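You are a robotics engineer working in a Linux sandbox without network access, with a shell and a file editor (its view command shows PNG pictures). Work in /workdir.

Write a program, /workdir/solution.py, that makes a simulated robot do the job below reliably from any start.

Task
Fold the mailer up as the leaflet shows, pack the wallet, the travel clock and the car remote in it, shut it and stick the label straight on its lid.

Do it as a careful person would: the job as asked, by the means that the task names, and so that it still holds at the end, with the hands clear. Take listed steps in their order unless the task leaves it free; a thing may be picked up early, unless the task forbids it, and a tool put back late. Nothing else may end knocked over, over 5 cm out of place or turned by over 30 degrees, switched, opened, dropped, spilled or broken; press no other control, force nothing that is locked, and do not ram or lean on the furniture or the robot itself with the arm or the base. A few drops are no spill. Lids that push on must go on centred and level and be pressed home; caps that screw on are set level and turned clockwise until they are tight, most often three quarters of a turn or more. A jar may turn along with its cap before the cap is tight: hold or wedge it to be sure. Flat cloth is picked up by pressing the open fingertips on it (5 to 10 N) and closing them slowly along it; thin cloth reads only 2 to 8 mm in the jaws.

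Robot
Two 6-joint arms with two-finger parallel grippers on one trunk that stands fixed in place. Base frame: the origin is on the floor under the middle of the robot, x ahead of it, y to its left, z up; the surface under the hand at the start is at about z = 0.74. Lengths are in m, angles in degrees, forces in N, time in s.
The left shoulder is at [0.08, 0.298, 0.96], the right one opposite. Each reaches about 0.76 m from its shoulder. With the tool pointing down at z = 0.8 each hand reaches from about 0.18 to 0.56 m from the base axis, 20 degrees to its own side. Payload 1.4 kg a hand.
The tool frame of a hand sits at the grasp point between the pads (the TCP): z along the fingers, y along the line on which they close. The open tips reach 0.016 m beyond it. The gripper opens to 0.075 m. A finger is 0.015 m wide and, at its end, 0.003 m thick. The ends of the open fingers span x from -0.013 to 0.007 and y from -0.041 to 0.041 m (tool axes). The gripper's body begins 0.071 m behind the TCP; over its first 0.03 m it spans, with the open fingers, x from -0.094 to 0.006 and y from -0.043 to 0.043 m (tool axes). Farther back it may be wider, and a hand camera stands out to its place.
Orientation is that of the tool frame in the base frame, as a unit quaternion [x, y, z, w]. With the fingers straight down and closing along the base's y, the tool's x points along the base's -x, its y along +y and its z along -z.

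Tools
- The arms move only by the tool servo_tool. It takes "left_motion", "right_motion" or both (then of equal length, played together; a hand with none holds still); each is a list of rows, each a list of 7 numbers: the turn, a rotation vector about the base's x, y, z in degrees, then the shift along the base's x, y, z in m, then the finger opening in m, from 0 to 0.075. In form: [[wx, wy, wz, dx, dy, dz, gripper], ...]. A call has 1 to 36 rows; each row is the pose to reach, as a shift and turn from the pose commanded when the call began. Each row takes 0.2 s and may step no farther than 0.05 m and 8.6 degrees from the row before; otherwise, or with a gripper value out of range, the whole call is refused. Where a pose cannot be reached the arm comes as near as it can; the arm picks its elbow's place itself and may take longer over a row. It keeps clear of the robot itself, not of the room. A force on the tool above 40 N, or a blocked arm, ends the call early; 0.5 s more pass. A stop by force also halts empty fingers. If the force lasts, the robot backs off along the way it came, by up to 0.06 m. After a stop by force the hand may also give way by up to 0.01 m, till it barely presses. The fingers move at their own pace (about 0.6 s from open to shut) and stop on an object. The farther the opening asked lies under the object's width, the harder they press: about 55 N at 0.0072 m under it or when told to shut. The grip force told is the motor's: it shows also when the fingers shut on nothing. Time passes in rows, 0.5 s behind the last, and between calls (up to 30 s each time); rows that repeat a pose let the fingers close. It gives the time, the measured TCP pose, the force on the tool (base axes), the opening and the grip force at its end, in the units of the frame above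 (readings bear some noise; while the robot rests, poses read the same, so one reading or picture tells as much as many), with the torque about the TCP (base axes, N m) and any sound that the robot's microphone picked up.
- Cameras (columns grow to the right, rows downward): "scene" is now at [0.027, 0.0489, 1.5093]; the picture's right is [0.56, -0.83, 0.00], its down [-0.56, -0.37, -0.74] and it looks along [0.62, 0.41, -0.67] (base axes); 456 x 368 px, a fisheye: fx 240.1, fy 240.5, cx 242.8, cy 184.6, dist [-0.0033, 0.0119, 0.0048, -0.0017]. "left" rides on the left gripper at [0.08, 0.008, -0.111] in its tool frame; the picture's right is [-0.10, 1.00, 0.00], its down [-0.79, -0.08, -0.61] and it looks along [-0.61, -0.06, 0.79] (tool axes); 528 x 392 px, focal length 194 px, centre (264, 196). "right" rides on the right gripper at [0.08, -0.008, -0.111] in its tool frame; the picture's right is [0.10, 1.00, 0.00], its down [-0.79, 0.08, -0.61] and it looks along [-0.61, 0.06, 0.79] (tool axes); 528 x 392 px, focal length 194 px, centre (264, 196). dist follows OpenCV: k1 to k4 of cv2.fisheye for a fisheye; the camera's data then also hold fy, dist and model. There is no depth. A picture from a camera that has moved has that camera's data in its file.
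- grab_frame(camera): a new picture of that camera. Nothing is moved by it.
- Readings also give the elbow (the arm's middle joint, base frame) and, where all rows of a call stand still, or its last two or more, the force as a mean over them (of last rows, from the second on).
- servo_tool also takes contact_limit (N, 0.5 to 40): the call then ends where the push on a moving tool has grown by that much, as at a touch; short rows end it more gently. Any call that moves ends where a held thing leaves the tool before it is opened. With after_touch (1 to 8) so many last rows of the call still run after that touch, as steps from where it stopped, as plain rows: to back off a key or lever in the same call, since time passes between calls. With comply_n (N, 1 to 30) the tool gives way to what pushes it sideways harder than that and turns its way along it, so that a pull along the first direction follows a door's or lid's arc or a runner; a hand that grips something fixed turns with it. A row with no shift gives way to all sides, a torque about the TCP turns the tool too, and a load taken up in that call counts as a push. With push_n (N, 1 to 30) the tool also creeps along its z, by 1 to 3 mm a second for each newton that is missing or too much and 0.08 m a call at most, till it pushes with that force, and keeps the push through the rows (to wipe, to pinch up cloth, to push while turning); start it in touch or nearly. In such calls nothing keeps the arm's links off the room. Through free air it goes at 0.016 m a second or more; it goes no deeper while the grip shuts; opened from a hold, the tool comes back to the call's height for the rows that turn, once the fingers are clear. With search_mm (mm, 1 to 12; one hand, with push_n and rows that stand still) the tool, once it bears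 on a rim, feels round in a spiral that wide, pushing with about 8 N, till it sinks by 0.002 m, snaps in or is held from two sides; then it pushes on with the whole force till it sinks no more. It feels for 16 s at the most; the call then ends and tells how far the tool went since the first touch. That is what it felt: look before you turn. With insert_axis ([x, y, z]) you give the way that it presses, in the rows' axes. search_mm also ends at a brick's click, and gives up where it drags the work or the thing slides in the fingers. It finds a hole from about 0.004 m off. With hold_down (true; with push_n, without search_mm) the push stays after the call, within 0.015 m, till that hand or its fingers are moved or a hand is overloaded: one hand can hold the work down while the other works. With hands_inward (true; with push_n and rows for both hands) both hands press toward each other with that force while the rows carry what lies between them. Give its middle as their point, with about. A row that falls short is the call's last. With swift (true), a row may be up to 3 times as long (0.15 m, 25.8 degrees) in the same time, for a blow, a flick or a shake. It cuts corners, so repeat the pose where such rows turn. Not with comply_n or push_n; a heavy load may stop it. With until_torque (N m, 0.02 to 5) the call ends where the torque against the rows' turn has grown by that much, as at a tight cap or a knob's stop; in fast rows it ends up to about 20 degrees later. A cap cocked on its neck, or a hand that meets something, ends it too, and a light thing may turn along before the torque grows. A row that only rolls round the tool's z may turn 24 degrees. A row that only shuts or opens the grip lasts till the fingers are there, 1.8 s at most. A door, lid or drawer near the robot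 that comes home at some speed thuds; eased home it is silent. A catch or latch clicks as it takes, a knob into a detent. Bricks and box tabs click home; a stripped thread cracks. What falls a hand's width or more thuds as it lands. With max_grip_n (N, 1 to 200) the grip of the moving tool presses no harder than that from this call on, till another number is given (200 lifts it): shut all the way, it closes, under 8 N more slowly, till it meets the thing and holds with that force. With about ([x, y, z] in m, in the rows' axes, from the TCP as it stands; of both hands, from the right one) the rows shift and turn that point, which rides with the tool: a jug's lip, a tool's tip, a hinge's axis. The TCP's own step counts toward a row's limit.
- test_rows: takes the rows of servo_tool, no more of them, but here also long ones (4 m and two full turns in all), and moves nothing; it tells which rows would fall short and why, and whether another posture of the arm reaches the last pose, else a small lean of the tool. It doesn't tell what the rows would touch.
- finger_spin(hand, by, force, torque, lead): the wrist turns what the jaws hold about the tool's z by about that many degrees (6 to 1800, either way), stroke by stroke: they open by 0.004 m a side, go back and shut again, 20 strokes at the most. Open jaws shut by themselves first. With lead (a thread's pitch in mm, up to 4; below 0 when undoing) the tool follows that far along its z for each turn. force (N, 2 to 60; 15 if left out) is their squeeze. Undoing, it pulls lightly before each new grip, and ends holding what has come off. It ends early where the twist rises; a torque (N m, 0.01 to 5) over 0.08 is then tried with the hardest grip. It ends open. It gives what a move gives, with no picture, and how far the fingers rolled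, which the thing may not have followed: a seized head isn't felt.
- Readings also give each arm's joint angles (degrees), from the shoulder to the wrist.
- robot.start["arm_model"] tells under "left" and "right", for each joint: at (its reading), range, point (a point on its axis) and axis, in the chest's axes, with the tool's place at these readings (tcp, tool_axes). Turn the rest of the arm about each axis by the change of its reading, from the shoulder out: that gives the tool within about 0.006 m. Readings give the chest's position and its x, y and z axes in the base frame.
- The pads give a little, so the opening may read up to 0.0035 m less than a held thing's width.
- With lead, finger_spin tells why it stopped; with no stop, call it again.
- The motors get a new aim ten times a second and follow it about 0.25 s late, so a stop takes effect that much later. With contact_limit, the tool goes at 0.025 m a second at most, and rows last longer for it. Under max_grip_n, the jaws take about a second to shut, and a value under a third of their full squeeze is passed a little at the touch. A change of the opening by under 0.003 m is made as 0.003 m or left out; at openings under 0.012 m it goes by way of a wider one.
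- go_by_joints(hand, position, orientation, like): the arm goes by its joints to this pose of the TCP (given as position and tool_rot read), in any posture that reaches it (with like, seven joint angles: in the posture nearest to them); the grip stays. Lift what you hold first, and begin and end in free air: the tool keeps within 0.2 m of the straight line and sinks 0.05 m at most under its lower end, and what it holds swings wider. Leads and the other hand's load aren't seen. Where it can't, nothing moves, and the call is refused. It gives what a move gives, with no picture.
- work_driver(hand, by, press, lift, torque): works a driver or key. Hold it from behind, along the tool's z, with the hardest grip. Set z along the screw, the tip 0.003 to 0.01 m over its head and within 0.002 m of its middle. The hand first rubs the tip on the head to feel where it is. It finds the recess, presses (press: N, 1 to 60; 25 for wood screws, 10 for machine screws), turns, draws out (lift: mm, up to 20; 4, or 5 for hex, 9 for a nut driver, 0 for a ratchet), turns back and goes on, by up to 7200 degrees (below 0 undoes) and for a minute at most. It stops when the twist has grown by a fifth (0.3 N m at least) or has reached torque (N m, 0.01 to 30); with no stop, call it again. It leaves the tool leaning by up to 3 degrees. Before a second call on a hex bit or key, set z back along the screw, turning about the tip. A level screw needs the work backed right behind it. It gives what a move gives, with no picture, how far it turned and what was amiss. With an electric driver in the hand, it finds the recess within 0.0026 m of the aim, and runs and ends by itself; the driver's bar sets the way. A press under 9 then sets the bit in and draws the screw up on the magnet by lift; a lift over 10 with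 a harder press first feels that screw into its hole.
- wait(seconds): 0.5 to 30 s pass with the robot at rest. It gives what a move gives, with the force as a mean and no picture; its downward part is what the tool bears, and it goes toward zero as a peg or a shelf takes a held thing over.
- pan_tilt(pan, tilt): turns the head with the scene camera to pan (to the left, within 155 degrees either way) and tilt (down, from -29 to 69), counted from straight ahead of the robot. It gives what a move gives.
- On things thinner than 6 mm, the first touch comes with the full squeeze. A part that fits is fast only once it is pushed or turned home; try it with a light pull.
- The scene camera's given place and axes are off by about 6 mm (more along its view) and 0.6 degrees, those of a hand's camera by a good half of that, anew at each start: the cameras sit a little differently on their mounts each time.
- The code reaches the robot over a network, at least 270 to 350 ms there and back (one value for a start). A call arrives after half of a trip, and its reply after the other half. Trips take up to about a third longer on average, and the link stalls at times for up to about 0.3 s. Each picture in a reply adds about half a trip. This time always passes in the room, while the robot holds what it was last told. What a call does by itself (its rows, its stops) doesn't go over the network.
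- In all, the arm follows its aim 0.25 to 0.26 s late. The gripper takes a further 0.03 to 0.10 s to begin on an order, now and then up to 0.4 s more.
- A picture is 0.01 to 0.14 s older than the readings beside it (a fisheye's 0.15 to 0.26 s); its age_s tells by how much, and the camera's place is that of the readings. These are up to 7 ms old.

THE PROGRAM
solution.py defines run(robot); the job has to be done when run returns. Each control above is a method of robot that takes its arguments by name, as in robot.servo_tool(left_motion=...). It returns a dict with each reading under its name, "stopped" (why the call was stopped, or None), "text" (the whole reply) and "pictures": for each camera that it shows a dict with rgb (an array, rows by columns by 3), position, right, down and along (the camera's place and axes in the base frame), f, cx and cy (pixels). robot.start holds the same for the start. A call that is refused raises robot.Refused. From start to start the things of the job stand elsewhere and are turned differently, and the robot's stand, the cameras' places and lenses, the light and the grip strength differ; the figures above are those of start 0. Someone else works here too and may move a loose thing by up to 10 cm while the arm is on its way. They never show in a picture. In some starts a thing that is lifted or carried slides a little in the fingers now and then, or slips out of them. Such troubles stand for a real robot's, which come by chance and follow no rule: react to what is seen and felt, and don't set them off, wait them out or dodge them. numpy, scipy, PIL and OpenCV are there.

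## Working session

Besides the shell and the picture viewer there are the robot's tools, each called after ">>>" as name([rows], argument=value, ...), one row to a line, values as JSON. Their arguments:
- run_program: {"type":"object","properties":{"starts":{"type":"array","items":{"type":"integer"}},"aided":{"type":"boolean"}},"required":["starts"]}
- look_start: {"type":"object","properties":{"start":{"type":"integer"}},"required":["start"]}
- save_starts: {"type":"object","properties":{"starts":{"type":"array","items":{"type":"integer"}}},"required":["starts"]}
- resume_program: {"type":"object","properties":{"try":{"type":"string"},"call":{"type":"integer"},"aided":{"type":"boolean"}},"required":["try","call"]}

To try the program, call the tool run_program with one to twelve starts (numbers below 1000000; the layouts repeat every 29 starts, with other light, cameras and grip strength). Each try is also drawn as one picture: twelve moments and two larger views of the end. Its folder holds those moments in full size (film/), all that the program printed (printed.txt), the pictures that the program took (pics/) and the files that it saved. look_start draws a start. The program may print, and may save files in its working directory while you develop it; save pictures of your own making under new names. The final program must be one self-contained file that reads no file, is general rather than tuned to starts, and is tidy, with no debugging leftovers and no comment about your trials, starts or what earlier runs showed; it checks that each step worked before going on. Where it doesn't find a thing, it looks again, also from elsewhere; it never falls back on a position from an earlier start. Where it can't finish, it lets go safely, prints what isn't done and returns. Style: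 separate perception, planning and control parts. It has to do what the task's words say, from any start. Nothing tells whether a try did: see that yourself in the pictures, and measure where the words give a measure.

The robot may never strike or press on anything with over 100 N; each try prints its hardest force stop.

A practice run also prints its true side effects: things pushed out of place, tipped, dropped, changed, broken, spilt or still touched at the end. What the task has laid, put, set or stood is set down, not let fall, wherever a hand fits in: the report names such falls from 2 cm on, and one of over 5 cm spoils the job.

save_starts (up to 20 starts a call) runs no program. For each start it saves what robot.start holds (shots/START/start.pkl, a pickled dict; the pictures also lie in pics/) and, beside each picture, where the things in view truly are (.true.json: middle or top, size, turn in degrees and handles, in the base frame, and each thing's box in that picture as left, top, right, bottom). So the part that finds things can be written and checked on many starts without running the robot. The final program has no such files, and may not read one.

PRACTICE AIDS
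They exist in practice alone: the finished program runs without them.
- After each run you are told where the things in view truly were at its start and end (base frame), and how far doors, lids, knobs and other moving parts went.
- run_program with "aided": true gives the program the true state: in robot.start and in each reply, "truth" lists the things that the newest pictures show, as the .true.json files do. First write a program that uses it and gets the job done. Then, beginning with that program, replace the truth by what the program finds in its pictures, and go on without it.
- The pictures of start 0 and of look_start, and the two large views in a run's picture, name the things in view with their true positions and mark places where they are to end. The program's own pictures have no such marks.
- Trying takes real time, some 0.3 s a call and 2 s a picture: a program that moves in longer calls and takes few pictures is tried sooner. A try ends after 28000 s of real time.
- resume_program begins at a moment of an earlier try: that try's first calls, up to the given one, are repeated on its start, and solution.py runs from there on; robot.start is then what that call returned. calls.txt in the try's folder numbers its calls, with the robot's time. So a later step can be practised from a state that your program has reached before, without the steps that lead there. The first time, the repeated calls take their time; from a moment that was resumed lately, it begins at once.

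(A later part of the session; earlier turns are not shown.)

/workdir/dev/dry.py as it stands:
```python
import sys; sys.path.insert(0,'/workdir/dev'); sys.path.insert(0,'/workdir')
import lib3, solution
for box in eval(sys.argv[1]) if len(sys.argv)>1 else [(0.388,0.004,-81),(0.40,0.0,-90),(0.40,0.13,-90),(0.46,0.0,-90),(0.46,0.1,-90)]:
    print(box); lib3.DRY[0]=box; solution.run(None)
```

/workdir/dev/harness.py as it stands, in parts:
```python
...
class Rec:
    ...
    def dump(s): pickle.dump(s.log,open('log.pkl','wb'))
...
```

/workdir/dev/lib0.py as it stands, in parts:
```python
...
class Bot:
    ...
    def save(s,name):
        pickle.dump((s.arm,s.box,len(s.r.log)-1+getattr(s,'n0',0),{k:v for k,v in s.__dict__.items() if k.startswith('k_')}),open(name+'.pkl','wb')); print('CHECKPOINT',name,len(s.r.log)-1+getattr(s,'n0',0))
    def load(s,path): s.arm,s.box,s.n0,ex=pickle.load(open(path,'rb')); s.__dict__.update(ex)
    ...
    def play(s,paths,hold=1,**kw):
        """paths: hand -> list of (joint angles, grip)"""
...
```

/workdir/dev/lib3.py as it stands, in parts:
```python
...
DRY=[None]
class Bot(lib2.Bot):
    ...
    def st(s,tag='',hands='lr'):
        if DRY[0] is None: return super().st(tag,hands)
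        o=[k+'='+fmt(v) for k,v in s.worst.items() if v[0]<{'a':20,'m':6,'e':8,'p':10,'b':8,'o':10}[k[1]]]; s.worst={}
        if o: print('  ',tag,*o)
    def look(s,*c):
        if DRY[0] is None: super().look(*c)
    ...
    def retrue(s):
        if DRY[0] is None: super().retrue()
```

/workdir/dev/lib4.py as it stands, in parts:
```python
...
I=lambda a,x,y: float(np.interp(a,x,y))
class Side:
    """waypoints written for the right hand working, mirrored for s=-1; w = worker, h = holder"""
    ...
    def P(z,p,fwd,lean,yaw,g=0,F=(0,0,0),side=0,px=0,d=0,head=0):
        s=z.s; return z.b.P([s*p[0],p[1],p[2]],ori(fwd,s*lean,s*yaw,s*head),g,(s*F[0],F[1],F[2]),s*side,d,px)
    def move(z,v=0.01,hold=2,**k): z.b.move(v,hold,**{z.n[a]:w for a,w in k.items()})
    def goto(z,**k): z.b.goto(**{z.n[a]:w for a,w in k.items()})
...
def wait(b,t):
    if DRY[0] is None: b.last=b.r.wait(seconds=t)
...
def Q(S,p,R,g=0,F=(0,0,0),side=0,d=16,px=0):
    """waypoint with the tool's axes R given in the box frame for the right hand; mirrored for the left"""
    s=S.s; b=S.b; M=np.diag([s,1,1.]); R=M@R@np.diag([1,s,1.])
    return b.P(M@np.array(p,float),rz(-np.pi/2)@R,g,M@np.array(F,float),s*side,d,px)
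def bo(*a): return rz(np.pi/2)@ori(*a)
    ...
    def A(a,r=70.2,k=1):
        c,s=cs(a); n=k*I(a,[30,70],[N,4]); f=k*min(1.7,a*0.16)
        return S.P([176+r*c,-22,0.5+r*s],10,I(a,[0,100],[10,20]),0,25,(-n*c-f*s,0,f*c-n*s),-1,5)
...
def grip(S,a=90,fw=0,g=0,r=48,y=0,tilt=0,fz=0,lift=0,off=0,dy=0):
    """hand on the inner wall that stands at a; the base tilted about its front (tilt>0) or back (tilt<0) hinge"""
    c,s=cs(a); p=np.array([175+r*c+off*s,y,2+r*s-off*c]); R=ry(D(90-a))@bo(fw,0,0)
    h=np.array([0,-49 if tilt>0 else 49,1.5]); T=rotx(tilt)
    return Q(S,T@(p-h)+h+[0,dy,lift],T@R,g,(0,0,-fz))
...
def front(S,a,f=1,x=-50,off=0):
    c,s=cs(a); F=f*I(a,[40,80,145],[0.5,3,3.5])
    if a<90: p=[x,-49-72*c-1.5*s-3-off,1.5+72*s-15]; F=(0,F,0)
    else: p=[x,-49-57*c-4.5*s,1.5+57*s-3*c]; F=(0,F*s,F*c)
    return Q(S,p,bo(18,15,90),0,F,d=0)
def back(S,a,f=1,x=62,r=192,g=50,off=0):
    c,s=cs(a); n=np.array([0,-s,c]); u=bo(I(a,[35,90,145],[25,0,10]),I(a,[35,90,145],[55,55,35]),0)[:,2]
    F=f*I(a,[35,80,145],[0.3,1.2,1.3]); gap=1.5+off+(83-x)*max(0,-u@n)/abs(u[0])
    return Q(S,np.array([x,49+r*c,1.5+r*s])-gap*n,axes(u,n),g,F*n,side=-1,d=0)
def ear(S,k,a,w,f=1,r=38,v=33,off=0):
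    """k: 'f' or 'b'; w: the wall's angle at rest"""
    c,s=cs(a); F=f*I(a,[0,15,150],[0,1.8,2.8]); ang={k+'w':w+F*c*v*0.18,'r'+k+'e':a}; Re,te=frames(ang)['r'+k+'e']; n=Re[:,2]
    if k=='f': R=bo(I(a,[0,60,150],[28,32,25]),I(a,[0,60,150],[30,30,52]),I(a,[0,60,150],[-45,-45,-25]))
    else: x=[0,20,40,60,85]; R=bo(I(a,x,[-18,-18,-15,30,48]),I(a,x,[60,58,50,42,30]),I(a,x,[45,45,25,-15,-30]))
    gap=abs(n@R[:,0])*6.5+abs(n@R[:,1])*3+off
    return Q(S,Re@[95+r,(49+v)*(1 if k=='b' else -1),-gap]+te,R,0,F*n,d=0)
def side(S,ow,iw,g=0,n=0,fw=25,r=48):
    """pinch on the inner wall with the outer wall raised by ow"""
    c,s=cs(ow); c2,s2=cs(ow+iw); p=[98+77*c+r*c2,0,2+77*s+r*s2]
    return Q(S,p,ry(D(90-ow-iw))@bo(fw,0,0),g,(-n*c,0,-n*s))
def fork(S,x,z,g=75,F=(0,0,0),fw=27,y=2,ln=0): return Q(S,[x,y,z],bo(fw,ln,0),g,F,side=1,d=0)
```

View /workdir/v/a.png

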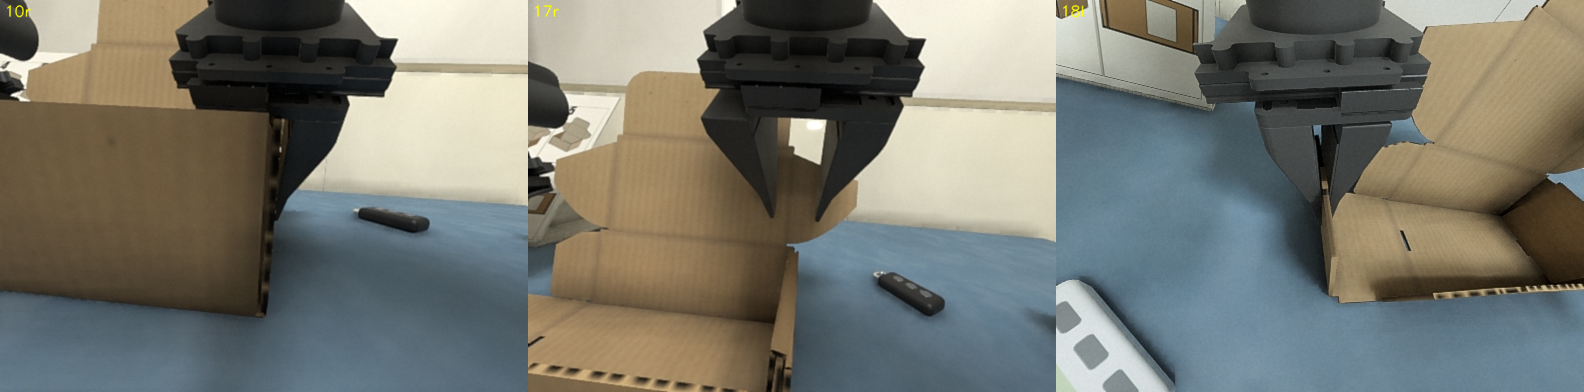

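```bash
cd /workdir; for r in 046 047 050 052; do echo "== $r"; cat runs/${r}_start11/solution.py; cat runs/${r}_start11/printed.txt | cut -c1-200; done
```

```text
== 046
import sys; sys.path.insert(0,'/workdir/dev')
from lib4 import *
def run(robot):
    b=Bot(robot); b.load('/workdir/runs/005_start11/cal.pkl'); R,L=Side(b,1),Side(b,-1)
    try:
        prise(R); b.retrue(); b.goto(l=L.P([100,0,140],10,0,0)); b.goto(l=L.P([256,0,100],10,0,0)); b.goto(r=R.P([100,0,160],10,0,0)); b.st('swap','')
        prise(L); b.retrue(); b.goto(r=R.P([60,0,150],10,20,0)); b.goto(r=R.P([240,0,130],0,30,0,30)); b.st('both',''); b.save('iw')
    finally: b.r.dump()
p40 riw=22 rwt=15 [0 0 2] 0 0
peak riw=95 rwt=6 [0 0 1] 0 0
rest riw=48 rwt=1 [0 0 1] 0 0
swap riw=48 rwt=1 [0 0 2] 0 0
p40 liw=23 lwt=15 [0 0 2] 0 0
peak liw=91 lwt=9 [0 0 2] 0 0
rest liw=46 lwt=3 [0 0 1] 0 0
both liw=46 lwt=3 riw=48 rwt=1 [0 0 2] 0 0
CHECKPOINT iw 48
== 047
import sys; sys.path.insert(0,'/workdir/dev')
from lib4 import *
def run(robot):
    b=Bot(robot); b.load('/workdir/runs/046_start11/iw.pkl'); R,L=Side(b,1),Side(b,-1)
    def both(*ks,v=0.01,hold=2): b.move(v,hold,l=[grip(L,**k) for k in ks],r=[grip(R,**k) for k in ks])
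    try:
        b.goto(l=grip(L,50,g=30,r=110),r=grip(R,50,g=30,r=110))
        both(dict(a=50,g=30)); both(dict(a=50),hold=4); b.st('pinch')
        both(*[dict(a=a,fz=2) for a in range(55,91,5)]); b.st('90')
        both(dict(lift=10)); b.box=np.array([0.40,0.03,D(-90)]); both(dict(lift=10),dict(lift=0)); b.st('moved')
        both(dict(g=12),hold=3); both(dict(g=12,fw=-25)); both(dict(fw=-25),hold=4); b.st('regrip'); b.look('l')
        for a0,a1 in((0,20),(20,50),(50,80)):
            both(*[dict(fw=-25,tilt=t,dy=t*.4,fz=5) for t in range(a0+5,a1+1,5)]); b.st('t%d'%a1)
        b.look('scene'); wait(b,3)
        both(*[dict(fw=-25,tilt=t,dy=t*.4,fz=2) for t in range(75,-1,-5)]); b.st('flat')
        both(dict(g=12,fw=-25),hold=3); both(dict(g=12,fw=45)); both(dict(fw=45),hold=4); b.st('regrip')
        b.box[0]=0.35
        both(dict(fw=45))
        for a0,a1 in((0,20),(20,50),(50,75)):
            both(*[dict(fw=45,tilt=-t,dy=-t*.6,fz=5) for t in range(a0+5,a1+1,5)]); b.st('t%d'%a1)
        b.look('scene'); wait(b,3)
        both(*[dict(fw=45,tilt=-t,dy=-t*.6,fz=2) for t in range(70,-1,-5)]); b.st('flat'); b.look('scene'); b.save('bent')
    finally: b.r.dump()
pinch l [-205   -2   38] [0 1 1] r [205  -2  39] [ 0 -1  0] liw=47 lwt=2 riw=48 rwt=1 [0 0 2] 0 0
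90 l [-174   -1   50] [-2 -3  3] r [174   1  50] [ 0 -1  2] liw=82 lwt=8 riw=84 rwt=5 [0 3 2] 0 0
moved l [-175   -2   50] [ 0 -1  2] r [176   0  51] [0 0 2] liw=80 lwt=9 riw=83 rwt=7 [2 1 2] 1 0
regrip l [-175    0   50] [0 0 0] r [175  -1  51] [ 1 -4  1] liw=77 low=3 lwt=10 riw=79 row=4 rwt=7 [ 0 12  2] 0 0
t20 l [-174  -14   54] [1 3 0] r [176 -17  54] [-2  4  0] liw=81 low=-2 lwt=10 riw=82 row=1 rwt=7 [ 1  4 16] 0 11
t50 l [-174  -41   64] [1 3 0] r [176 -44  62] [-2  3  1] liw=86 low=-7 lwt=10 riw=88 row=-6 rwt=7 [  1 -12  45] 0 40
t80 l [-175  -65   50] [ 0 -1  5] r [176 -67  48] [ 1 -1  7] liw=88 low=-6 lwt=7 riw=89 row=-6 rwt=6 [  1 -31  50] -1 69
flat l [-175    3   52] [-1 -4  3] r [176   3  49] [ 1 -5  2] liw=84 lwt=7 riw=86 rwt=4 [ 1 11  8] 0 7
regrip l [-174   -2   48] [0 1 0] r [174  -2  49] [-1  1  0] liw=74 low=7 lwt=9 riw=77 row=7 rwt=7 [  0 -22   2] 0 0
t20 l [-175    0   56] [ 0 -2  1] r [176   2  57] [ 0 -3  1] liw=82 low=-1 lwt=9 riw=83 rwt=6 [  0 -31  29] 0 21
t50 l [-176   24   62] [ 0 -3  1] r [176  26  62] [ 0 -2  1] liw=80 low=1 lwt=9 riw=82 row=2 rwt=6 [  0 -16  51] 0 49
t75 l [-175   44   48] [-1 -5  2] r [175  45  47] [ 1 -3  1] liw=79 low=3 lwt=9 riw=81 row=2 rwt=6 [ 0  0 54] 0 73
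flat l [-174   -7   44] [0 0 1] r [175  -6  45] [0 0 1] liw=77 low=4 lwt=9 rbe=1 riw=79 row=4 rwt=6 [  0 -27   3] 0 1
CHECKPOINT bent 75
== 050
import sys; sys.path.insert(0,'/workdir/dev')
from lib4 import *
def run(robot):
    b=Bot(robot); b.load('/workdir/runs/047_start11/bent.pkl'); R,L=Side(b,1),Side(b,-1); b.box=np.array([.35,.03,D(-90)])
    def both(*ks,v=0.01,hold=2): b.move(v,hold,l=[grip(L,**k) for k in ks],r=[grip(R,**k) for k in ks])
    try:
        b.box[0]=0.435; both(dict(fw=45,lift=3),dict(fw=45),dict(fw=45,a=72,fz=2)); b.st('moved')
        b.move(l=[grip(L,72,45,g=12)],hold=3); b.retrue(); b.move(l=[grip(L,72,g=12)]); b.move(l=[grip(L,72)],hold=4)
        b.move(l=[grip(L,72,fz=12)]); b.move(r=[grip(R,72,45,g=30),grip(R,55,20,g=30),grip(R,55,g=30,r=130)],hold=3); b.st('anchor')
        b.exp=dict(fw=40,bw=35,liw=72,riw=50); b.skip=('liw',)
        b.goto(r=R.P([60,-130,130],20,15,90)); b.goto(r=R.P([-50,-125,70],18,15,90)); b.move(r=[front(R,40,0,off=15),front(R,40,0)]); b.st('at front'); b.skip=('liw','fw')
        for a0,a1 in((40,90),(90,145)):
            sweep(b,'fw',a0,a1,bw=35,liw=72,riw=50); b.move(0.006,r=[front(R,a) for a in range(a0+5,a1+1,5)]); b.st('fw%d'%a1)
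        b.exp=None; wait(b,8); b.st('held')
        b.move(r=[front(R,a,0) for a in range(140,69,-10)]); b.st('fw rest'); b.look('l')
        b.exp=dict(fw=88,bw=35,liw=72,riw=50); b.skip=('liw','tf')
        b.move(0.03,r=[R.P([-50,-90,130],20,15,90)]); b.goto(r=R.P([170,60,200],20,30,90,50)); b.goto(r=back(R,35,0,x=110,off=20)); b.st('to back')
        b.move(r=[back(R,35,0,off=20),back(R,35,0)]); b.st('at back'); b.look('l','r')
        for a0,a1 in((35,65),(65,100),(100,145)):
            sweep(b,'bw',a0,a1,fw=88,liw=72,riw=50); b.move(0.012,r=[back(R,a) for a in range(a0+5,a1+1,5)]); b.st('bw%d'%a1)
        b.exp=None; b.look('l'); wait(b,8); b.st('held')
        b.move(0.015,r=[back(R,a,0) for a in range(140,84,-5)]+[back(R,85,0,off=20),back(R,85,0,x=170,off=20)]); b.st('bw rest'); b.look('l','r','scene'); b.save('walls')
    finally: b.r.dump()
moved l [-190   -2   44] [1 1 1] r [186  -7  44] [-2  0  2] bw=31 fw=41 liw=59 low=4 lwt=6 riw=68 row=2 rwt=3 [ -5 -27   5] 1 2
anchor l [-191    0   42] [ 0  0 10] r [249  -1 109] [-1 -2  0] bw=31 fw=41 liw=71 riw=49 [0 0 2] 0 0
at front l [-190    0   42] [ 0  1 10] r [ -50 -107   33] [ 3 -2  1] bw=31 fw=41 liw=71 [0 0 2] 0 0
fw90 l [-190    0   42] [ 0  0 10] r [-48 -54  61] [ 3 -5  1] bw=31 fw=85 liw=71 [0 2 2] 0 0
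fw145 l [-190    0   42] [ 0  0 10] r [-49  -7  42] [ 3 -6  6] bw=31 fw=137 lfe=-3 liw=71 rfe=-3 [0 2 2] 0 0
held l [-190    0   42] [ 0  0 10] r [-49  -7  41] [ 2 -4  4] bw=31 fw=138 lfe=-4 liw=71 rfe=-4 [0 2 2] 0 0
fw rest l [-190    0   42] [ 0  0 10] r [-48 -78  53] [-2  1  0] bw=31 fw=81 liw=71 [0 2 2] 0 0
to back l [-190    0   42] [1 0 9] r [ 97 194 128] [ 1 -4  1] bw=31 fw=81 liw=71 [0 2 2] 0 0
at back l [-190    0   42] [ 0  0 10] r [ 63 213  94] [-1  7 -1] bw=33 fw=81 liw=71 [0 2 2] 0 0
bw65 l [-190    0   42] [ 0  0 10] r [ 62 140 170] [-1  6  0] bw=60 fw=81 l=5 liw=71 low=2 [0 2 8] 0 3
bw100 l [-190    0   42] [ 0  1 10] r [ 63  17 188] [1 2 0] bw=96 fw=81 l=7 liw=71 low=3 tf=2 [0 1 7] 0 3
bw145 l [-190    0   42] [ 0  1 10] r [  63 -106  112] [1 1 3] bw=137 fw=81 l=12 lbe=-3 liw=71 tf=2 [0 1 2] 0 0
held l [-190    0   42] [ 0  0 10] r [  63 -107  112] [1 1 2] bw=137 fw=81 l=12 lbe=-4 liw=71 tf=2 [0 1 2] 0 0
bw rest l [-190    0   42] [ 0  0 10] r [170  80 194] [-1 -3 -1] bw=79 fw=81 liw=71 riw=49 [0 1 2] 0 0
CHECKPOINT walls 104
== 052
import sys; sys.path.insert(0,'/workdir/dev')
from lib4 import *
def run(robot):
    b=Bot(robot); b.load('/workdir/runs/050_start11/walls.pkl'); R,L=Side(b,1),Side(b,-1)
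    try:
        st=dict(fw=81,bw=79,liw=72,riw=50); b.skip=('liw','rbe')
        b.goto(r=R.P([215,90,100],0,55,0)); b.move(0.02,r=[ear(R,'b',0,79,off=20,r=60),ear(R,'b',0,79,off=12)])
        b.move(0.005,r=[ear(R,'b',a,79) for a in range(5,150,5)])
        wait(b,5); b.move(r=[ear(R,'b',a,79,0) for a in range(140,69,-10)]+[ear(R,'b',70,79,0,v=100,off=10)]); b.st('rest','r')
        st.update(rbe=88,bw=60); b.exp=st; b.skip=('liw','rfe')
        b.goto(r=ear(R,'f',0,81,v=100,off=15)); b.move(r=[ear(R,'f',0,81,off=12)]); b.st('at fe','r'); b.exp=None
        b.move(0.005,r=[ear(R,'f',a,81) for a in range(5,150,5)]); b.st('fe','r')
        wait(b,5); b.move(r=[ear(R,'f',a,81,0) for a in range(140,69,-10)]+[ear(R,'f',70,81,0,v=100,off=10)]); b.st('rest','r')
        st.update(rfe=88,fw=60); b.exp=st; b.skip=('liw','fw','tf')
        b.goto(r=R.P([50,-115,120],18,15,90)); b.move(r=[front(R,55,0,50,off=10)]); b.exp=None; b.move(r=[front(R,a,1,50) for a in range(55,101,5)]); b.st('fw','r')
        b.move(0.02,r=[front(R,70,0,50),R.P([50,-95,130],18,15,90)]); b.st('rest','r'); st['fw']=80; b.exp=st
        b.goto(r=R.P([200,60,200],20,40,90,50)); b.goto(r=back(R,55,0,x=120,off=10)); b.move(r=[back(R,55,0,off=10)]); b.exp=None
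        b.move(0.015,r=[back(R,a) for a in range(60,101,5)]); b.st('bw','r'); b.move(0.015,r=[back(R,a,0) for a in range(95,79,-5)]+[back(R,80,0,off=20),back(R,80,0,x=170,off=20)]); b.st('rest','r')
        b.retrue(); st['bw']=79; b.exp=st; b.skip=('liw','riw'); b.goto(r=R.P([230,20,170],10,40,30,30)); b.goto(r=side(R,0,50,30,r=110)); b.move(r=[side(R,0,50,30)]); b.move(r=[side(R,0,50)],hold=4); b.st('pinch','r'); b.look('l'); b.save('pinch')
        b.exp=None
        b.move(r=[side(R,0,a) for a in range(55,91,5)]); b.st('iw','r')
        for a0,a1 in((0,20),(20,45),(45,70)):
            b.move(r=[side(R,a,min(90,120-a),n=3) for a in range(a0+5,a1+1,5)]); b.st('ow%d'%a1,'r')
        b.look('l'); b.move(r=[side(R,a,50) for a in range(65,34,-5)]); b.move(r=[side(R,35,50,30)],hold=4); b.move(r=[side(R,35,50,30,r=110)]); b.st('rest','r'); b.look('l','r'); b.save('raised')
    finally: b.r.dump()
rest r [124  40 106] [ 0 -1 -2] bw=59 fw=81 liw=71 rbe=83 riw=49 [ 1 -1  2] 0 0
at fe r [133 -74  31] [ 0 -1  2] bw=59 fw=81 liw=71 rbe=83 riw=49 [ 1 -1  2] 0 0
fe r [ 66 -47  41] [1 0 2] bw=59 fw=61 liw=71 rbe=83 rfe=155 [1 0 2] 0 0
rest r [122 -34 105] [-1  1 -2] bw=59 fw=65 liw=71 rbe=83 rfe=91 riw=49 [1 0 2] 0 0
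fw r [ 52 -42  60] [ 2 -5  1] bw=59 fw=93 liw=71 rbe=83 rfe=91 [1 4 2] 1 0
rest r [ 51 -96 131] [ 1  0 -2] bw=59 fw=81 liw=71 rbe=83 rfe=91 [1 2 2] 0 0
bw r [ 61  18 189] [-1  4  0] bw=93 fw=81 l=10 liw=71 rfe=91 [1 0 2] 0 0
rest r [170  89 187] [-1  3  0] bw=80 fw=81 liw=71 rbe=83 riw=49 [1 0 2] 0 0
pinch r [206  -1  38] [0 0 1] bw=80 fw=81 liw=71 rbe=83 rfe=91 riw=49 [0 0 2] 0 0
CHECKPOINT pinch 129
iw r [175   0  51] [ 1 -3  2] bw=79 fw=81 liw=71 rbe=83 rfe=91 riw=84 [0 1 2] 0 0
ow20 r [152  -1  73] [ 5 -3  1] bw=79 fw=81 liw=71 rbe=83 rfe=91 riw=87 row=14 [0 1 4] 0 1
ow45 r [129  -1  94] [ 4 -2  0] bw=79 fw=81 liw=71 rbe=83 rfe=91 riw=74 row=40 [0 1 2] 0 0
ow70 r [104  -2 113] [ 4 -2  1] bw=79 fw=81 liw=71 rbe=83 rfe=91 riw=54 row=64 [0 1 2] 0 0
rest r [171   0 156] [ 0  0 -1] bw=79 fw=81 liw=71 rbe=83 riw=50 [0 1 2] 0 0
CHECKPOINT raised 139
```

```bash
cd /workdir; cat > solution.py <<'EOF'
import sys; sys.path.insert(0,'/workdir/dev')
from lib4 import *
def run(robot):
    b=Bot(robot); b.load('/workdir/runs/057_start11/rolled.pkl'); R,L=Side(b,1),Side(b,-1)
    try:
        b.retrue(); st=dict(fw=81,bw=80,liw=72,rfe=90,rbe=90,row=90,rwt=73,riw=107); b.exp=st; b.skip=('liw','fw','tf')
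        b.goto(r=R.P([50,-115,120],18,15,90)); b.move(r=[front(R,75,0,50,off=10)]); b.exp=None; b.move(r=[front(R,a,1.5,50) for a in range(75,101,5)]); b.st('fw','r'); wait(b,3)
        b.move(0.02,r=[front(R,70,0,50),R.P([50,-95,130],18,15,90)]); b.st('rest','r'); b.exp=st
        b.goto(r=R.P([200,60,200],20,40,90,50)); b.goto(r=back(R,75,0,x=120,off=10)); b.move(r=[back(R,75,0,off=10)]); b.exp=None
        b.move(0.015,r=[back(R,a) for a in range(75,101,5)]); b.st('bw','r'); wait(b,3); b.move(0.015,r=[back(R,a,0) for a in range(95,79,-5)]+[back(R,80,0,off=20),back(R,80,0,x=170,off=20)]); b.st('rest','r')
        b.retrue()
        K=lambda x,z,g,f=0,fw=40: Q(R,[x,-26,z],bo(fw,0,0),g,(0,0,-f),d=76,px=8)
        b.goto(r=K(130,190,30)); b.goto(r=K(95,160,30)); b.move(r=[K(95,85,30)]); b.save('pre')
        for z,f in((76,3),(75,12),(75,20),(75,28),(75,35)):
            b.move(0.003,r=[K(95,z,30,f)],hold=3); b.st('z%d f%d'%(z,f),'r')
        wait(b,8); b.st('held','r'); b.look('r')
        b.move(r=[K(95,75,0,35)],hold=6); b.st('shut','r')
        b.move(r=[K(95,75,30,35)],hold=6); b.st('open','r')
        b.move(r=[K(95,80,30)],hold=4); b.move(r=[K(95,160,30)]); b.st('rest','r'); b.look('r','l'); b.save('rolled')
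    finally:
        b.r.dump()
        for i,(n,k,r) in enumerate(b.r.log):
            for l in r.get('text','').split('\n'):
                if any(w in l for w in('click','sound','heard','microphone')): print(i,l)
EOF
python3 dev/dry.py "[(0.411,0.034,-88)]"
```

```text
(0.411, 0.034, -88)
   fw lb=0:f+/liw
   bw lb=0:f+/liw
   z75 f28 ro=9:offset
   z75 f35 ro=-22:offset
   shut ro=-22:offset
   open ro=-22:offset
   rest ro=-11:offset
```

>>> resume_program(try="057_start11", call=162, aided=true)

```text
start 11: the program ran to its end; ended at 515 s after 27 calls; force stops 0; side effects: post box left inner is still touched; picture: runs/058_start11/film.png
truly, at the start (base frame, m): mailer middle [0.388, 0.004, 0.741], turned -81.0 degrees; wallet middle [0.401, 0.49, 0.748], turned 153.0 degrees; mailer inside top [0.392, 0.005, 0.743], turned -81.0 degrees; travel clock middle [0.325, 0.33, 0.748], turned 50.0 degrees; car remote middle [0.535, -0.195, 0.748], turned 34.0 degrees; label middle [0.376, -0.354, 0.815], turned -106.0 degrees; mailer left inner wall middle [0.355, 0.213, 0.741], turned to -0.0 degrees (shut 90.0, open 0.0); mailer left wall top middle [0.361, 0.175, 0.741], turned to -0.0 degrees (shut 90.0, open 0.0); mailer left outer wall middle [0.367, 0.137, 0.741], turned to -0.0 degrees (shut 90.0, open 0.0); label feeder middle [0.422, -0.367, 0.777], turned -106.0 degrees; mailer left back ear middle [0.451, 0.133, 0.741], turned to 0.0 degrees (shut 90.0, open 0.0); mailer left front ear middle [0.288, 0.107, 0.741], turned to -0.0 degrees (shut 90.0, open 0.0); mailer left lid wing middle [0.534, 0.142, 0.741], turned to 0.0 degrees (shut 90.0, open 0.0); mailer back wall middle [0.471, 0.018, 0.741], turned to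 -0.0 degrees (shut 90.0, open 0.0); mailer front wall middle [0.305, -0.009, 0.741], turned to 0.0 degrees (shut 90.0, open 0.0); mailer lid middle [0.553, 0.031, 0.741], turned to -0.0 degrees (shut 90.0, open 0.0)
truly, at the end (base frame, m): mailer middle [0.412, 0.03, 0.742], turned -89.0 degrees; wallet middle [0.401, 0.49, 0.748], turned 153.0 degrees; mailer inside top [0.416, 0.03, 0.744], turned -89.0 degrees; travel clock middle [0.325, 0.33, 0.748], turned 50.0 degrees; car remote middle [0.535, -0.195, 0.748], turned 34.0 degrees; label middle [0.376, -0.354, 0.815], turned -106.0 degrees; mailer left inner wall middle [0.408, 0.218, 0.774], turned to 70.1 degrees (shut 90.0, open 0.0); mailer right lid wing middle [0.468, -0.083, 0.859], turned to -0.4 degrees (shut 90.0, open 0.0); mailer left wall top middle [0.408, 0.203, 0.741], turned to 1.1 degrees (shut 90.0, open 0.0); mailer right wall top middle [0.414, -0.066, 0.812], turned to 91.5 degrees (shut 90.0, open 0.0); mailer left outer wall middle [0.409, 0.164, 0.742], turned to -1.5 degrees (shut 90.0, open 0.0); mailer right inner wall middle [0.414, -0.062, 0.778], turned to 87.9 degrees (shut 90.0, open 0.0); mailer right back ear middle [0.442, -0.065, 0.776], turned to 89.4 degrees (shut 90.0, open 0.0); mailer right outer wall middle [0.414, -0.069, 0.777], turned to 89.6 degrees (shut 90.0, open 0.0); mailer left back ear middle [0.46, 0.147, 0.777], turned to -1.3 degrees (shut 90.0, open 0.0); mailer left front ear middle [0.359, 0.145, 0.777], turned to -1.2 degrees (shut 90.0, open 0.0)
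truly, parts that move: mailer left inner wall turns from 90 (shut) to 0 (open) degrees: -0 at the start, -0 to 71.2 on the way, 70.1 at the end; mailer left wall top turns from 90 (shut) to 0 (open) degrees: -0 at the start, -0.4 to 6.8 on the way, 1.1 at the end; mailer left outer wall turns from 90 (shut) to 0 (open) degrees: -0 at the start, -10.8 to 0.7 on the way, -1.5 at the end; mailer left back ear turns from 90 (shut) to 0 (open) degrees: 0 at the start, -1.3 to 0 on the way, -1.3 at the end; mailer left front ear turns from 90 (shut) to 0 (open) degrees: -0 at the start, -1.2 to -0 on the way, -1.2 at the end; mailer left lid wing turns from 90 (shut) to 0 (open) degrees: 0 at the start, 0 to 0 on the way, 0 at the end; mailer back wall turns from 90 (shut) to 0 (open) degrees: -0 at the start, -0 to 88.2 on the way, 88.2 at the end; mailer front wall turns from 90 (shut) to 0 (open) degrees: 0 at the start, 0 to 91.1 on the way, 90.8 at the end
fw r [ 54 -38  63] [ 1 -5  2] bw=80 fw=91 liw=71 rbe=90 rfe=90 riw=108 row=90 rwt=72 [1 9 2] 2 0
rest r [ 50 -95 132] [ 0  1 -2] bw=80 fw=91 liw=71 rfe=90 riw=108 row=90 rwt=71 [1 8 2] 1 0
bw r [ 63  21 191] [0 4 0] bw=92 fw=81 l=10 liw=70 riw=108 rwt=71 [3 0 2] -1 1
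rest r [170  88 188] [0 1 0] bw=87 fw=81 liw=70 rbe=90 row=90 rwt=71 [3 1 2] -1 0
CHECKPOINT pre 176
z76 f3 r [ 98 -31  72] [ 1 -1  4] bw=82 fw=81 liw=70 rbe=89 rfe=90 riw=107 row=90 rwt=72 [0 0 2] 0 0
NOTE heard click
z75 f12 r [ 97 -32  69] [ 0  0 12] bw=88 fw=88 liw=70 rbe=90 rfe=90 riw=98 row=90 rwt=81 [0 0 2] 0 0 click
z75 f20 r [ 97 -33  67] [ 1 -1 20] bw=88 fw=88 liw=70 rbe=90 rfe=90 riw=91 row=90 rwt=90 [0 0 2] 0 0
z75 f28 r [ 98 -36  63] [ 0 -1 26] bw=88 fw=88 liw=70 rbe=90 rfe=90 riw=91 row=90 rwt=90 [0 0 2] 0 0
z75 f35 r [ 99 -38  60] [ 0 -1 33] bw=88 fw=88 liw=70 rbe=90 rfe=90 riw=91 row=90 rwt=90 [-1  0  2] 0 0
held r [ 99 -38  60] [ 0 -1 33] bw=88 fw=88 liw=70 rbe=90 rfe=90 riw=91 row=90 rwt=90 [-1  0  2] 0 0
shut r [ 98 -38  60] [ 0  0 32] bw=88 fw=88 liw=70 rbe=89 rfe=89 riw=89 row=90 [0 0 2] 0 0
open r [ 93 -38  60] [-2  0 31] bw=88 fw=88 liw=71 low=-11 lwt=7 rbe=89 rfe=89 riw=88 row=90 [0 0 6] 0 3
rest r [ 94 -27 161] [ 0  0 -1] bw=88 fw=88 liw=70 rbe=89 rfe=89 riw=88 row=90 [1 0 2] 0 0
CHECKPOINT rolled 189
16 heard: click
```

```bash
cd /workdir; cat >> dev/lib4.py <<'EOF'
def palm(S,x,z,g,f=0,fw=38,y=-26): return Q(S,[x,y,z],bo(fw,0,0),g,(0,0,-f),d=76,px=8)
def setgrip(b,h,n):
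    if DRY[0] is None: A=b.arm[h]; b.play({h:[(A.cmd,A.g,A.des)]},0,max_grip_n=n)
def heard(b,n0): return DRY[0] is None and any('click' in str(r.get('heard','')) for _,_,r in b.r.log[n0:])
def roll(S):
    b=S.b; h={'r':'right','l':'left'}[S.n['w']]; w=S.n['w']
    K=lambda x,z,g=75,F=(0,0,0): fork(S,x,z,g,F,34,I(z,[25,100],[20,0]))
    S.move(0.02,w=[K(200,150),K(200,80)])
    S.move(0.006,w=[K(x,z,F=F) for x,z,F in [(134,97,(-1,0,0)),(95,100,(-1,0,-0.5)),(66,88,(-1,0,-1.2)),(54,72,(-.5,0,-2))]]); b.st('over',w)
    def arc(d,r=48):
        c,s=cs(d); x=93-r*c-2*s; return K(x,76-r*s,min(75,101-x+I(d,[0,40,80,90],[28,1,0,0])),(0,0,-2*c))
    S.move(0.004,w=[arc(d) for d in range(15,66,5)],hold=3); S.move(w=[palm(S,95,88,16)],hold=5); b.st('16',w)
    setgrip(b,h,8); S.move(w=[palm(S,95,82,0)],hold=8); b.st('shut',w); n0=len(b.r.log)
    for z,f in((76,3),(75,14),(75,22),(75,30)):
        S.move(0.003,w=[palm(S,95,z,0,f)],hold=3); b.st('z%d f%d'%(z,f),w)
        if heard(b,n0): break
    else:
        S.move(w=[palm(S,95,75,16,30)],hold=6); b.st('open',w)
    S.move(w=[palm(S,95,80,25)],hold=4); setgrip(b,h,200); S.move(w=[palm(S,95,160,25)]); b.st('rest',w)
EOF
cat > solution.py <<'EOF'
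import sys; sys.path.insert(0,'/workdir/dev')
from lib4 import *
def run(robot):
    b=Bot(robot); b.load('/workdir/runs/058_start11/rolled.pkl'); R,L=Side(b,1),Side(b,-1)
    try:
        b.retrue(); st=dict(fw=88,bw=88,liw=72,rfe=90,rbe=90,row=90,rwt=90,riw=90); b.exp=st; b.skip=('liw','riw','row','rwt','rfe','rbe')
        An=lambda z,g,f=0: Q(R,[95,5,z],bo(32,0,0),g,(0,0,-f),d=0)
        b.move(r=[An(100,30),An(40,30)]); b.move(r=[An(40,0)],hold=4); b.move(r=[An(40,0,12)])
        b.move(l=[grip(L,72,g=0),grip(L,72,g=30),grip(L,55,g=30),grip(L,55,g=30,r=130)],hold=3); b.st('anchor'); st['liw']=50; b.retrue(); b.skip+=('lbe',)
        b.goto(l=L.P([215,90,100],0,55,0)); b.move(0.02,l=[ear(L,'b',0,86,off=20,r=60),ear(L,'b',0,86,off=12)]); b.st('at be','l'); b.exp=None
        b.move(0.005,l=[ear(L,'b',a,86,1) for a in range(5,150,5)]); b.st('be','l')
        wait(b,3); b.move(l=[ear(L,'b',a,86,0) for a in range(140,69,-10)]+[ear(L,'b',70,86,0,v=100,off=10)]); b.st('rest','l')
        b.goto(l=ear(L,'f',0,86,v=100,off=15)); b.move(l=[ear(L,'f',0,86,off=12)]); b.st('at fe','l')
        b.move(0.005,l=[ear(L,'f',a,86) for a in range(5,150,5)]); b.st('fe','l')
        wait(b,3); b.move(l=[ear(L,'f',a,86,0) for a in range(140,69,-10)]+[ear(L,'f',70,86,0,v=100,off=10)]); b.st('rest','l')
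        st.update(lfe=88,lbe=85); b.exp=st
        b.retrue(); b.goto(l=L.P([230,20,170],10,40,30,30)); b.goto(l=side(L,0,50,30,r=110)); b.move(l=[side(L,0,50,30)]); b.move(l=[side(L,0,50)],hold=4); b.st('pinch','l'); b.exp=None
        b.move(l=[side(L,0,a) for a in range(55,91,5)])
        b.move(l=[side(L,a,min(90,120-a),n=3) for a in range(5,71,5)]); b.st('ow','l')
        b.move(l=[side(L,a,50) for a in range(65,34,-5)]); b.move(l=[side(L,35,50,30)],hold=4); b.move(l=[side(L,35,50,30,r=110)]); b.st('rest','l'); b.save('raised')
        roll(L); b.look('r','l'); b.save('tray')
    finally: b.r.dump()
EOF
python3 dev/dry.py "[(0.412,0.03,-89)]"
```

```text
(0.412, 0.03, -89)
   anchor lb=0:f+/liw rb=0:f+/rfe
   at be lm=6:J4 rb=0:f+/rfe
   pinch lb=0:f+/liw rb=0:f+/rfe
   ow aa=9:j5/j5
```

```bash
cd /workdir; sed -i 's/Q(R,\[95,5,z\],bo(32,0,0)/Q(R,[95,10,z],bo(48,0,0)/; s/An(40,/An(45,/g' solution.py; sed -i 's/side(L,a,min(90,120-a),n=3)/side(L,a,min(90,115-a),n=3)/' solution.py; python3 dev/dry.py "[(0.412,0.03,-89)]"
```

```text
(0.412, 0.03, -89)
   anchor lb=0:f+/liw rb=0:f+/rfe
   at be lm=6:J4 rb=0:f+/rfe
   pinch lb=0:f+/liw rb=0:f+/rfe
```

>>> resume_program(try="058_start11", call=189, aided=true)

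```text
start 11: the program crashed; ended at 530 s after 6 calls; force stops 0; side effects: post box right side is still touched; post box right inner is still touched; picture: runs/059_start11/film.png
truly, at the start (base frame, m): mailer middle [0.388, 0.004, 0.741], turned -81.0 degrees; wallet middle [0.401, 0.49, 0.748], turned 153.0 degrees; mailer inside top [0.392, 0.005, 0.743], turned -81.0 degrees; travel clock middle [0.325, 0.33, 0.748], turned 50.0 degrees; car remote middle [0.535, -0.195, 0.748], turned 34.0 degrees; label middle [0.376, -0.354, 0.815], turned -106.0 degrees; mailer left inner wall middle [0.355, 0.213, 0.741], turned to -0.0 degrees (shut 90.0, open 0.0); mailer left wall top middle [0.361, 0.175, 0.741], turned to -0.0 degrees (shut 90.0, open 0.0); mailer left outer wall middle [0.367, 0.137, 0.741], turned to -0.0 degrees (shut 90.0, open 0.0); label feeder middle [0.422, -0.367, 0.777], turned -106.0 degrees; mailer left back ear middle [0.451, 0.133, 0.741], turned to 0.0 degrees (shut 90.0, open 0.0); mailer left front ear middle [0.288, 0.107, 0.741], turned to -0.0 degrees (shut 90.0, open 0.0); mailer left lid wing middle [0.534, 0.142, 0.741], turned to 0.0 degrees (shut 90.0, open 0.0); mailer back wall middle [0.471, 0.018, 0.741], turned to -0.0 degrees (shut 90.0, open 0.0); mailer front wall middle [0.305, -0.009, 0.741], turned to 0.0 degrees (shut 90.0, open 0.0); mailer lid middle [0.553, 0.031, 0.741], turned to -0.0 degrees (shut 90.0, open 0.0)
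truly, at the end (base frame, m): mailer middle [0.414, 0.03, 0.743], turned -89.0 degrees; wallet middle [0.401, 0.49, 0.748], turned 153.0 degrees; mailer inside top [0.418, 0.03, 0.744], turned -89.0 degrees; travel clock middle [0.325, 0.33, 0.748], turned 50.0 degrees; car remote middle [0.535, -0.195, 0.748], turned 34.0 degrees; mailer right wall top middle [0.415, -0.065, 0.813], turned to 91.6 degrees (shut 90.0, open 0.0); mailer right inner wall middle [0.415, -0.062, 0.778], turned to 88.8 degrees (shut 90.0, open 0.0); mailer right outer wall middle [0.415, -0.069, 0.778], turned to 89.6 degrees (shut 90.0, open 0.0); mailer right front ear middle [0.387, -0.066, 0.777], turned to 89.4 degrees (shut 90.0, open 0.0); mailer right back ear middle [0.443, -0.065, 0.777], turned to 89.4 degrees (shut 90.0, open 0.0); mailer right lid wing middle [0.469, -0.082, 0.86], turned to -0.4 degrees (shut 90.0, open 0.0); mailer front wall middle [0.364, 0.029, 0.778], turned to 88.4 degrees (shut 90.0, open 0.0); mailer back wall middle [0.464, 0.031, 0.778], turned to 88.2 degrees (shut 90.0, open 0.0); mailer left inner wall middle [0.41, 0.228, 0.771], turned to 46.8 degrees (shut 90.0, open 0.0); mailer left lid wing middle [0.465, 0.143, 0.861], turned to 0.0 degrees (shut 90.0, open 0.0); mailer left back ear middle [0.462, 0.147, 0.777], turned to -1.3 degrees (shut 90.0, open 0.0)
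truly, parts that move: mailer left inner wall turns from 90 (shut) to 0 (open) degrees: -0 at the start, -0 to 71.2 on the way, 46.8 at the end; mailer left wall top turns from 90 (shut) to 0 (open) degrees: -0 at the start, -0.4 to 6.8 on the way, 0.8 at the end; mailer left outer wall turns from 90 (shut) to 0 (open) degrees: -0 at the start, -10.8 to 0.1 on the way, -0.9 at the end; mailer left back ear turns from 90 (shut) to 0 (open) degrees: 0 at the start, -1.3 to 0 on the way, -1.3 at the end; mailer left front ear turns from 90 (shut) to 0 (open) degrees: -0 at the start, -1.2 to -0 on the way, -1.2 at the end; mailer left lid wing turns from 90 (shut) to 0 (open) degrees: 0 at the start, 0 to 0 on the way, 0 at the end; mailer back wall turns from 90 (shut) to 0 (open) degrees: -0 at the start, -0 to 88.2 on the way, 88.2 at the end; mailer front wall turns from 90 (shut) to 0 (open) degrees: 0 at the start, 0 to 91.1 on the way, 88.4 at the end
anchor l [-252   -1  105] [ 0  1 -1] r [93  7 42] [ 0  0 13] bw=88 fw=88 liw=47 rbe=89 rfe=89 riw=89 row=90 rwt=92 [0 0 2] 0 0
Traceback (most recent call last):
  File "solution.py", line 10, in run
    b.goto(l=L.P([215,90,100],0,55,0)); b.move(0.02,l=[ear(L,'b',0,86,off=20,r=60),ear(L,'b',0,86,off=12)]); b.st('at be','l'); b.exp=None
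                                        ~~~~~~^^^^^^^^^^^^^^^^^^^^^^^^^^^^^^^^^^^^^^^^^^^^^^^^^^^^^^^^^^^^^
  File "/workdir/dev/lib2.py", line 25, in move
    s.play({{'l':'left','r':'right'}[h]:s.lpath({'l':'left','r':'right'}[h],w,v) for h,w in k.items()},hold)
    ~~~~~~^^^^^^^^^^^^^^^^^^^^^^^^^^^^^^^^^^^^^^^^^^^^^^^^^^^^^^^^^^^^^^^^^^^^^^^^^^^^^^^^^^^^^^^^^^^^^^^^^^
  File "/workdir/dev/lib3.py", line 23, in play
    if DRY[0] is None: return super().play(paths,hold,**kw)
                              ~~~~~~~~~~~~^^^^^^^^^^^^^^^^^
  File "/workdir/dev/lib1.py", line 15, in play
    return super().play(out,hold,**kw)
           ~~~~~~~~~~~~^^^^^^^^^^^^^^^
  File "/workdir/dev/lib0.py", line 60, in play
    if 'held thing' not in s.last['stopped']: raise RuntimeError(s.last['stopped'])
                                              ^^^^^^^^^^^^^^^^^^^^^^^^^^^^^^^^^^^^^
RuntimeError: stopped in row 4 (left hand): the arm was blocked; the commanded pose is now the measured one
```

```bash
cd /workdir; python3 - <<'EOF'
import pickle,numpy as np
np.set_printoptions(suppress=True,linewidth=200,precision=3)
L=pickle.load(open('runs/059_start11/log.pkl','rb'))
for i in (5,6):
    n,k,r=L[i]; print(np.array(k['left_motion'])); print('\n'.join(l for l in r['text'].split('\n') if not l.startswith(('right','chest'))))
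EOF
```

```text
[[ -7.101   0.233  -0.276   0.037  -0.007   0.002   0.   ]
 [-13.903   0.23   -0.144   0.067  -0.014   0.001   0.   ]
 [-20.633   0.036   0.417   0.09   -0.022  -0.001   0.   ]
 [-20.633   0.036   0.417   0.09   -0.022  -0.001   0.   ]]
time_s: 528.8
left_position: [0.4993, 0.2615, 0.8456]
left_tool_rot: [0.001, 0.891, -0.455, 0.005]
left_contact_force: [-0.4, -0.4, -0.1]
left_ft_torque: [-0.01, 0.02, 0.02]
left_width: 0.0
left_gripper_force: 42.5
left_joint angles: [-11.3, 66.6, 0.0, 48.4, 79.3, 37.3, -18.6]
left_elbow: [0.317, 0.351, 1.0648]
left joints allow a turn about the tool's z of: [100.0, -140.0]
head pan, tilt: [0.1, 61.9]
[[ -1.341  -3.735  -4.057  -0.     -0.012  -0.012   0.   ]
 [ -2.797  -6.899  -7.804  -0.002  -0.022  -0.023   0.   ]
 [ -4.225 -10.204 -11.55   -0.004  -0.032  -0.034   0.   ]
 [ -5.631 -13.605 -15.299  -0.005  -0.042  -0.046   0.   ]
 [ -7.036 -17.005 -19.048  -0.006  -0.052  -0.057   0.   ]
 [ -8.439 -20.406 -22.798  -0.007  -0.062  -0.069   0.   ]
 [ -8.328 -20.478 -22.639  -0.011  -0.073  -0.066   0.   ]
 [ -8.345 -20.486 -22.646  -0.015  -0.084  -0.066   0.   ]
 [ -8.345 -20.486 -22.646  -0.015  -0.084  -0.066   0.   ]
 [ -8.345 -20.486 -22.646  -0.015  -0.084  -0.066   0.   ]]
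time_s: 530.2
left_position: [0.5033, 0.2491, 0.8375]
left_tool_rot: [0.075, 0.879, -0.469, 0.037]
left_contact_force: [0.1, -0.2, -0.4]
left_ft_torque: [-0.01, -0.01, -0.02]
left_width: 0.0
left_gripper_force: 42.6
left_joint angles: [-9.7, 68.6, 0.0, 46.3, 79.7, 35.1, -27.1]
left_elbow: [0.3221, 0.3449, 1.0561]
left joints allow a turn about the tool's z of: [90.0, -150.0]
the left forearm leant on something, up to 13 N
head pan, tilt: [0.1, 61.9]
stops so far: 1
stopped in row 4 (left hand): the arm was blocked; the commanded pose is now the measured one
```

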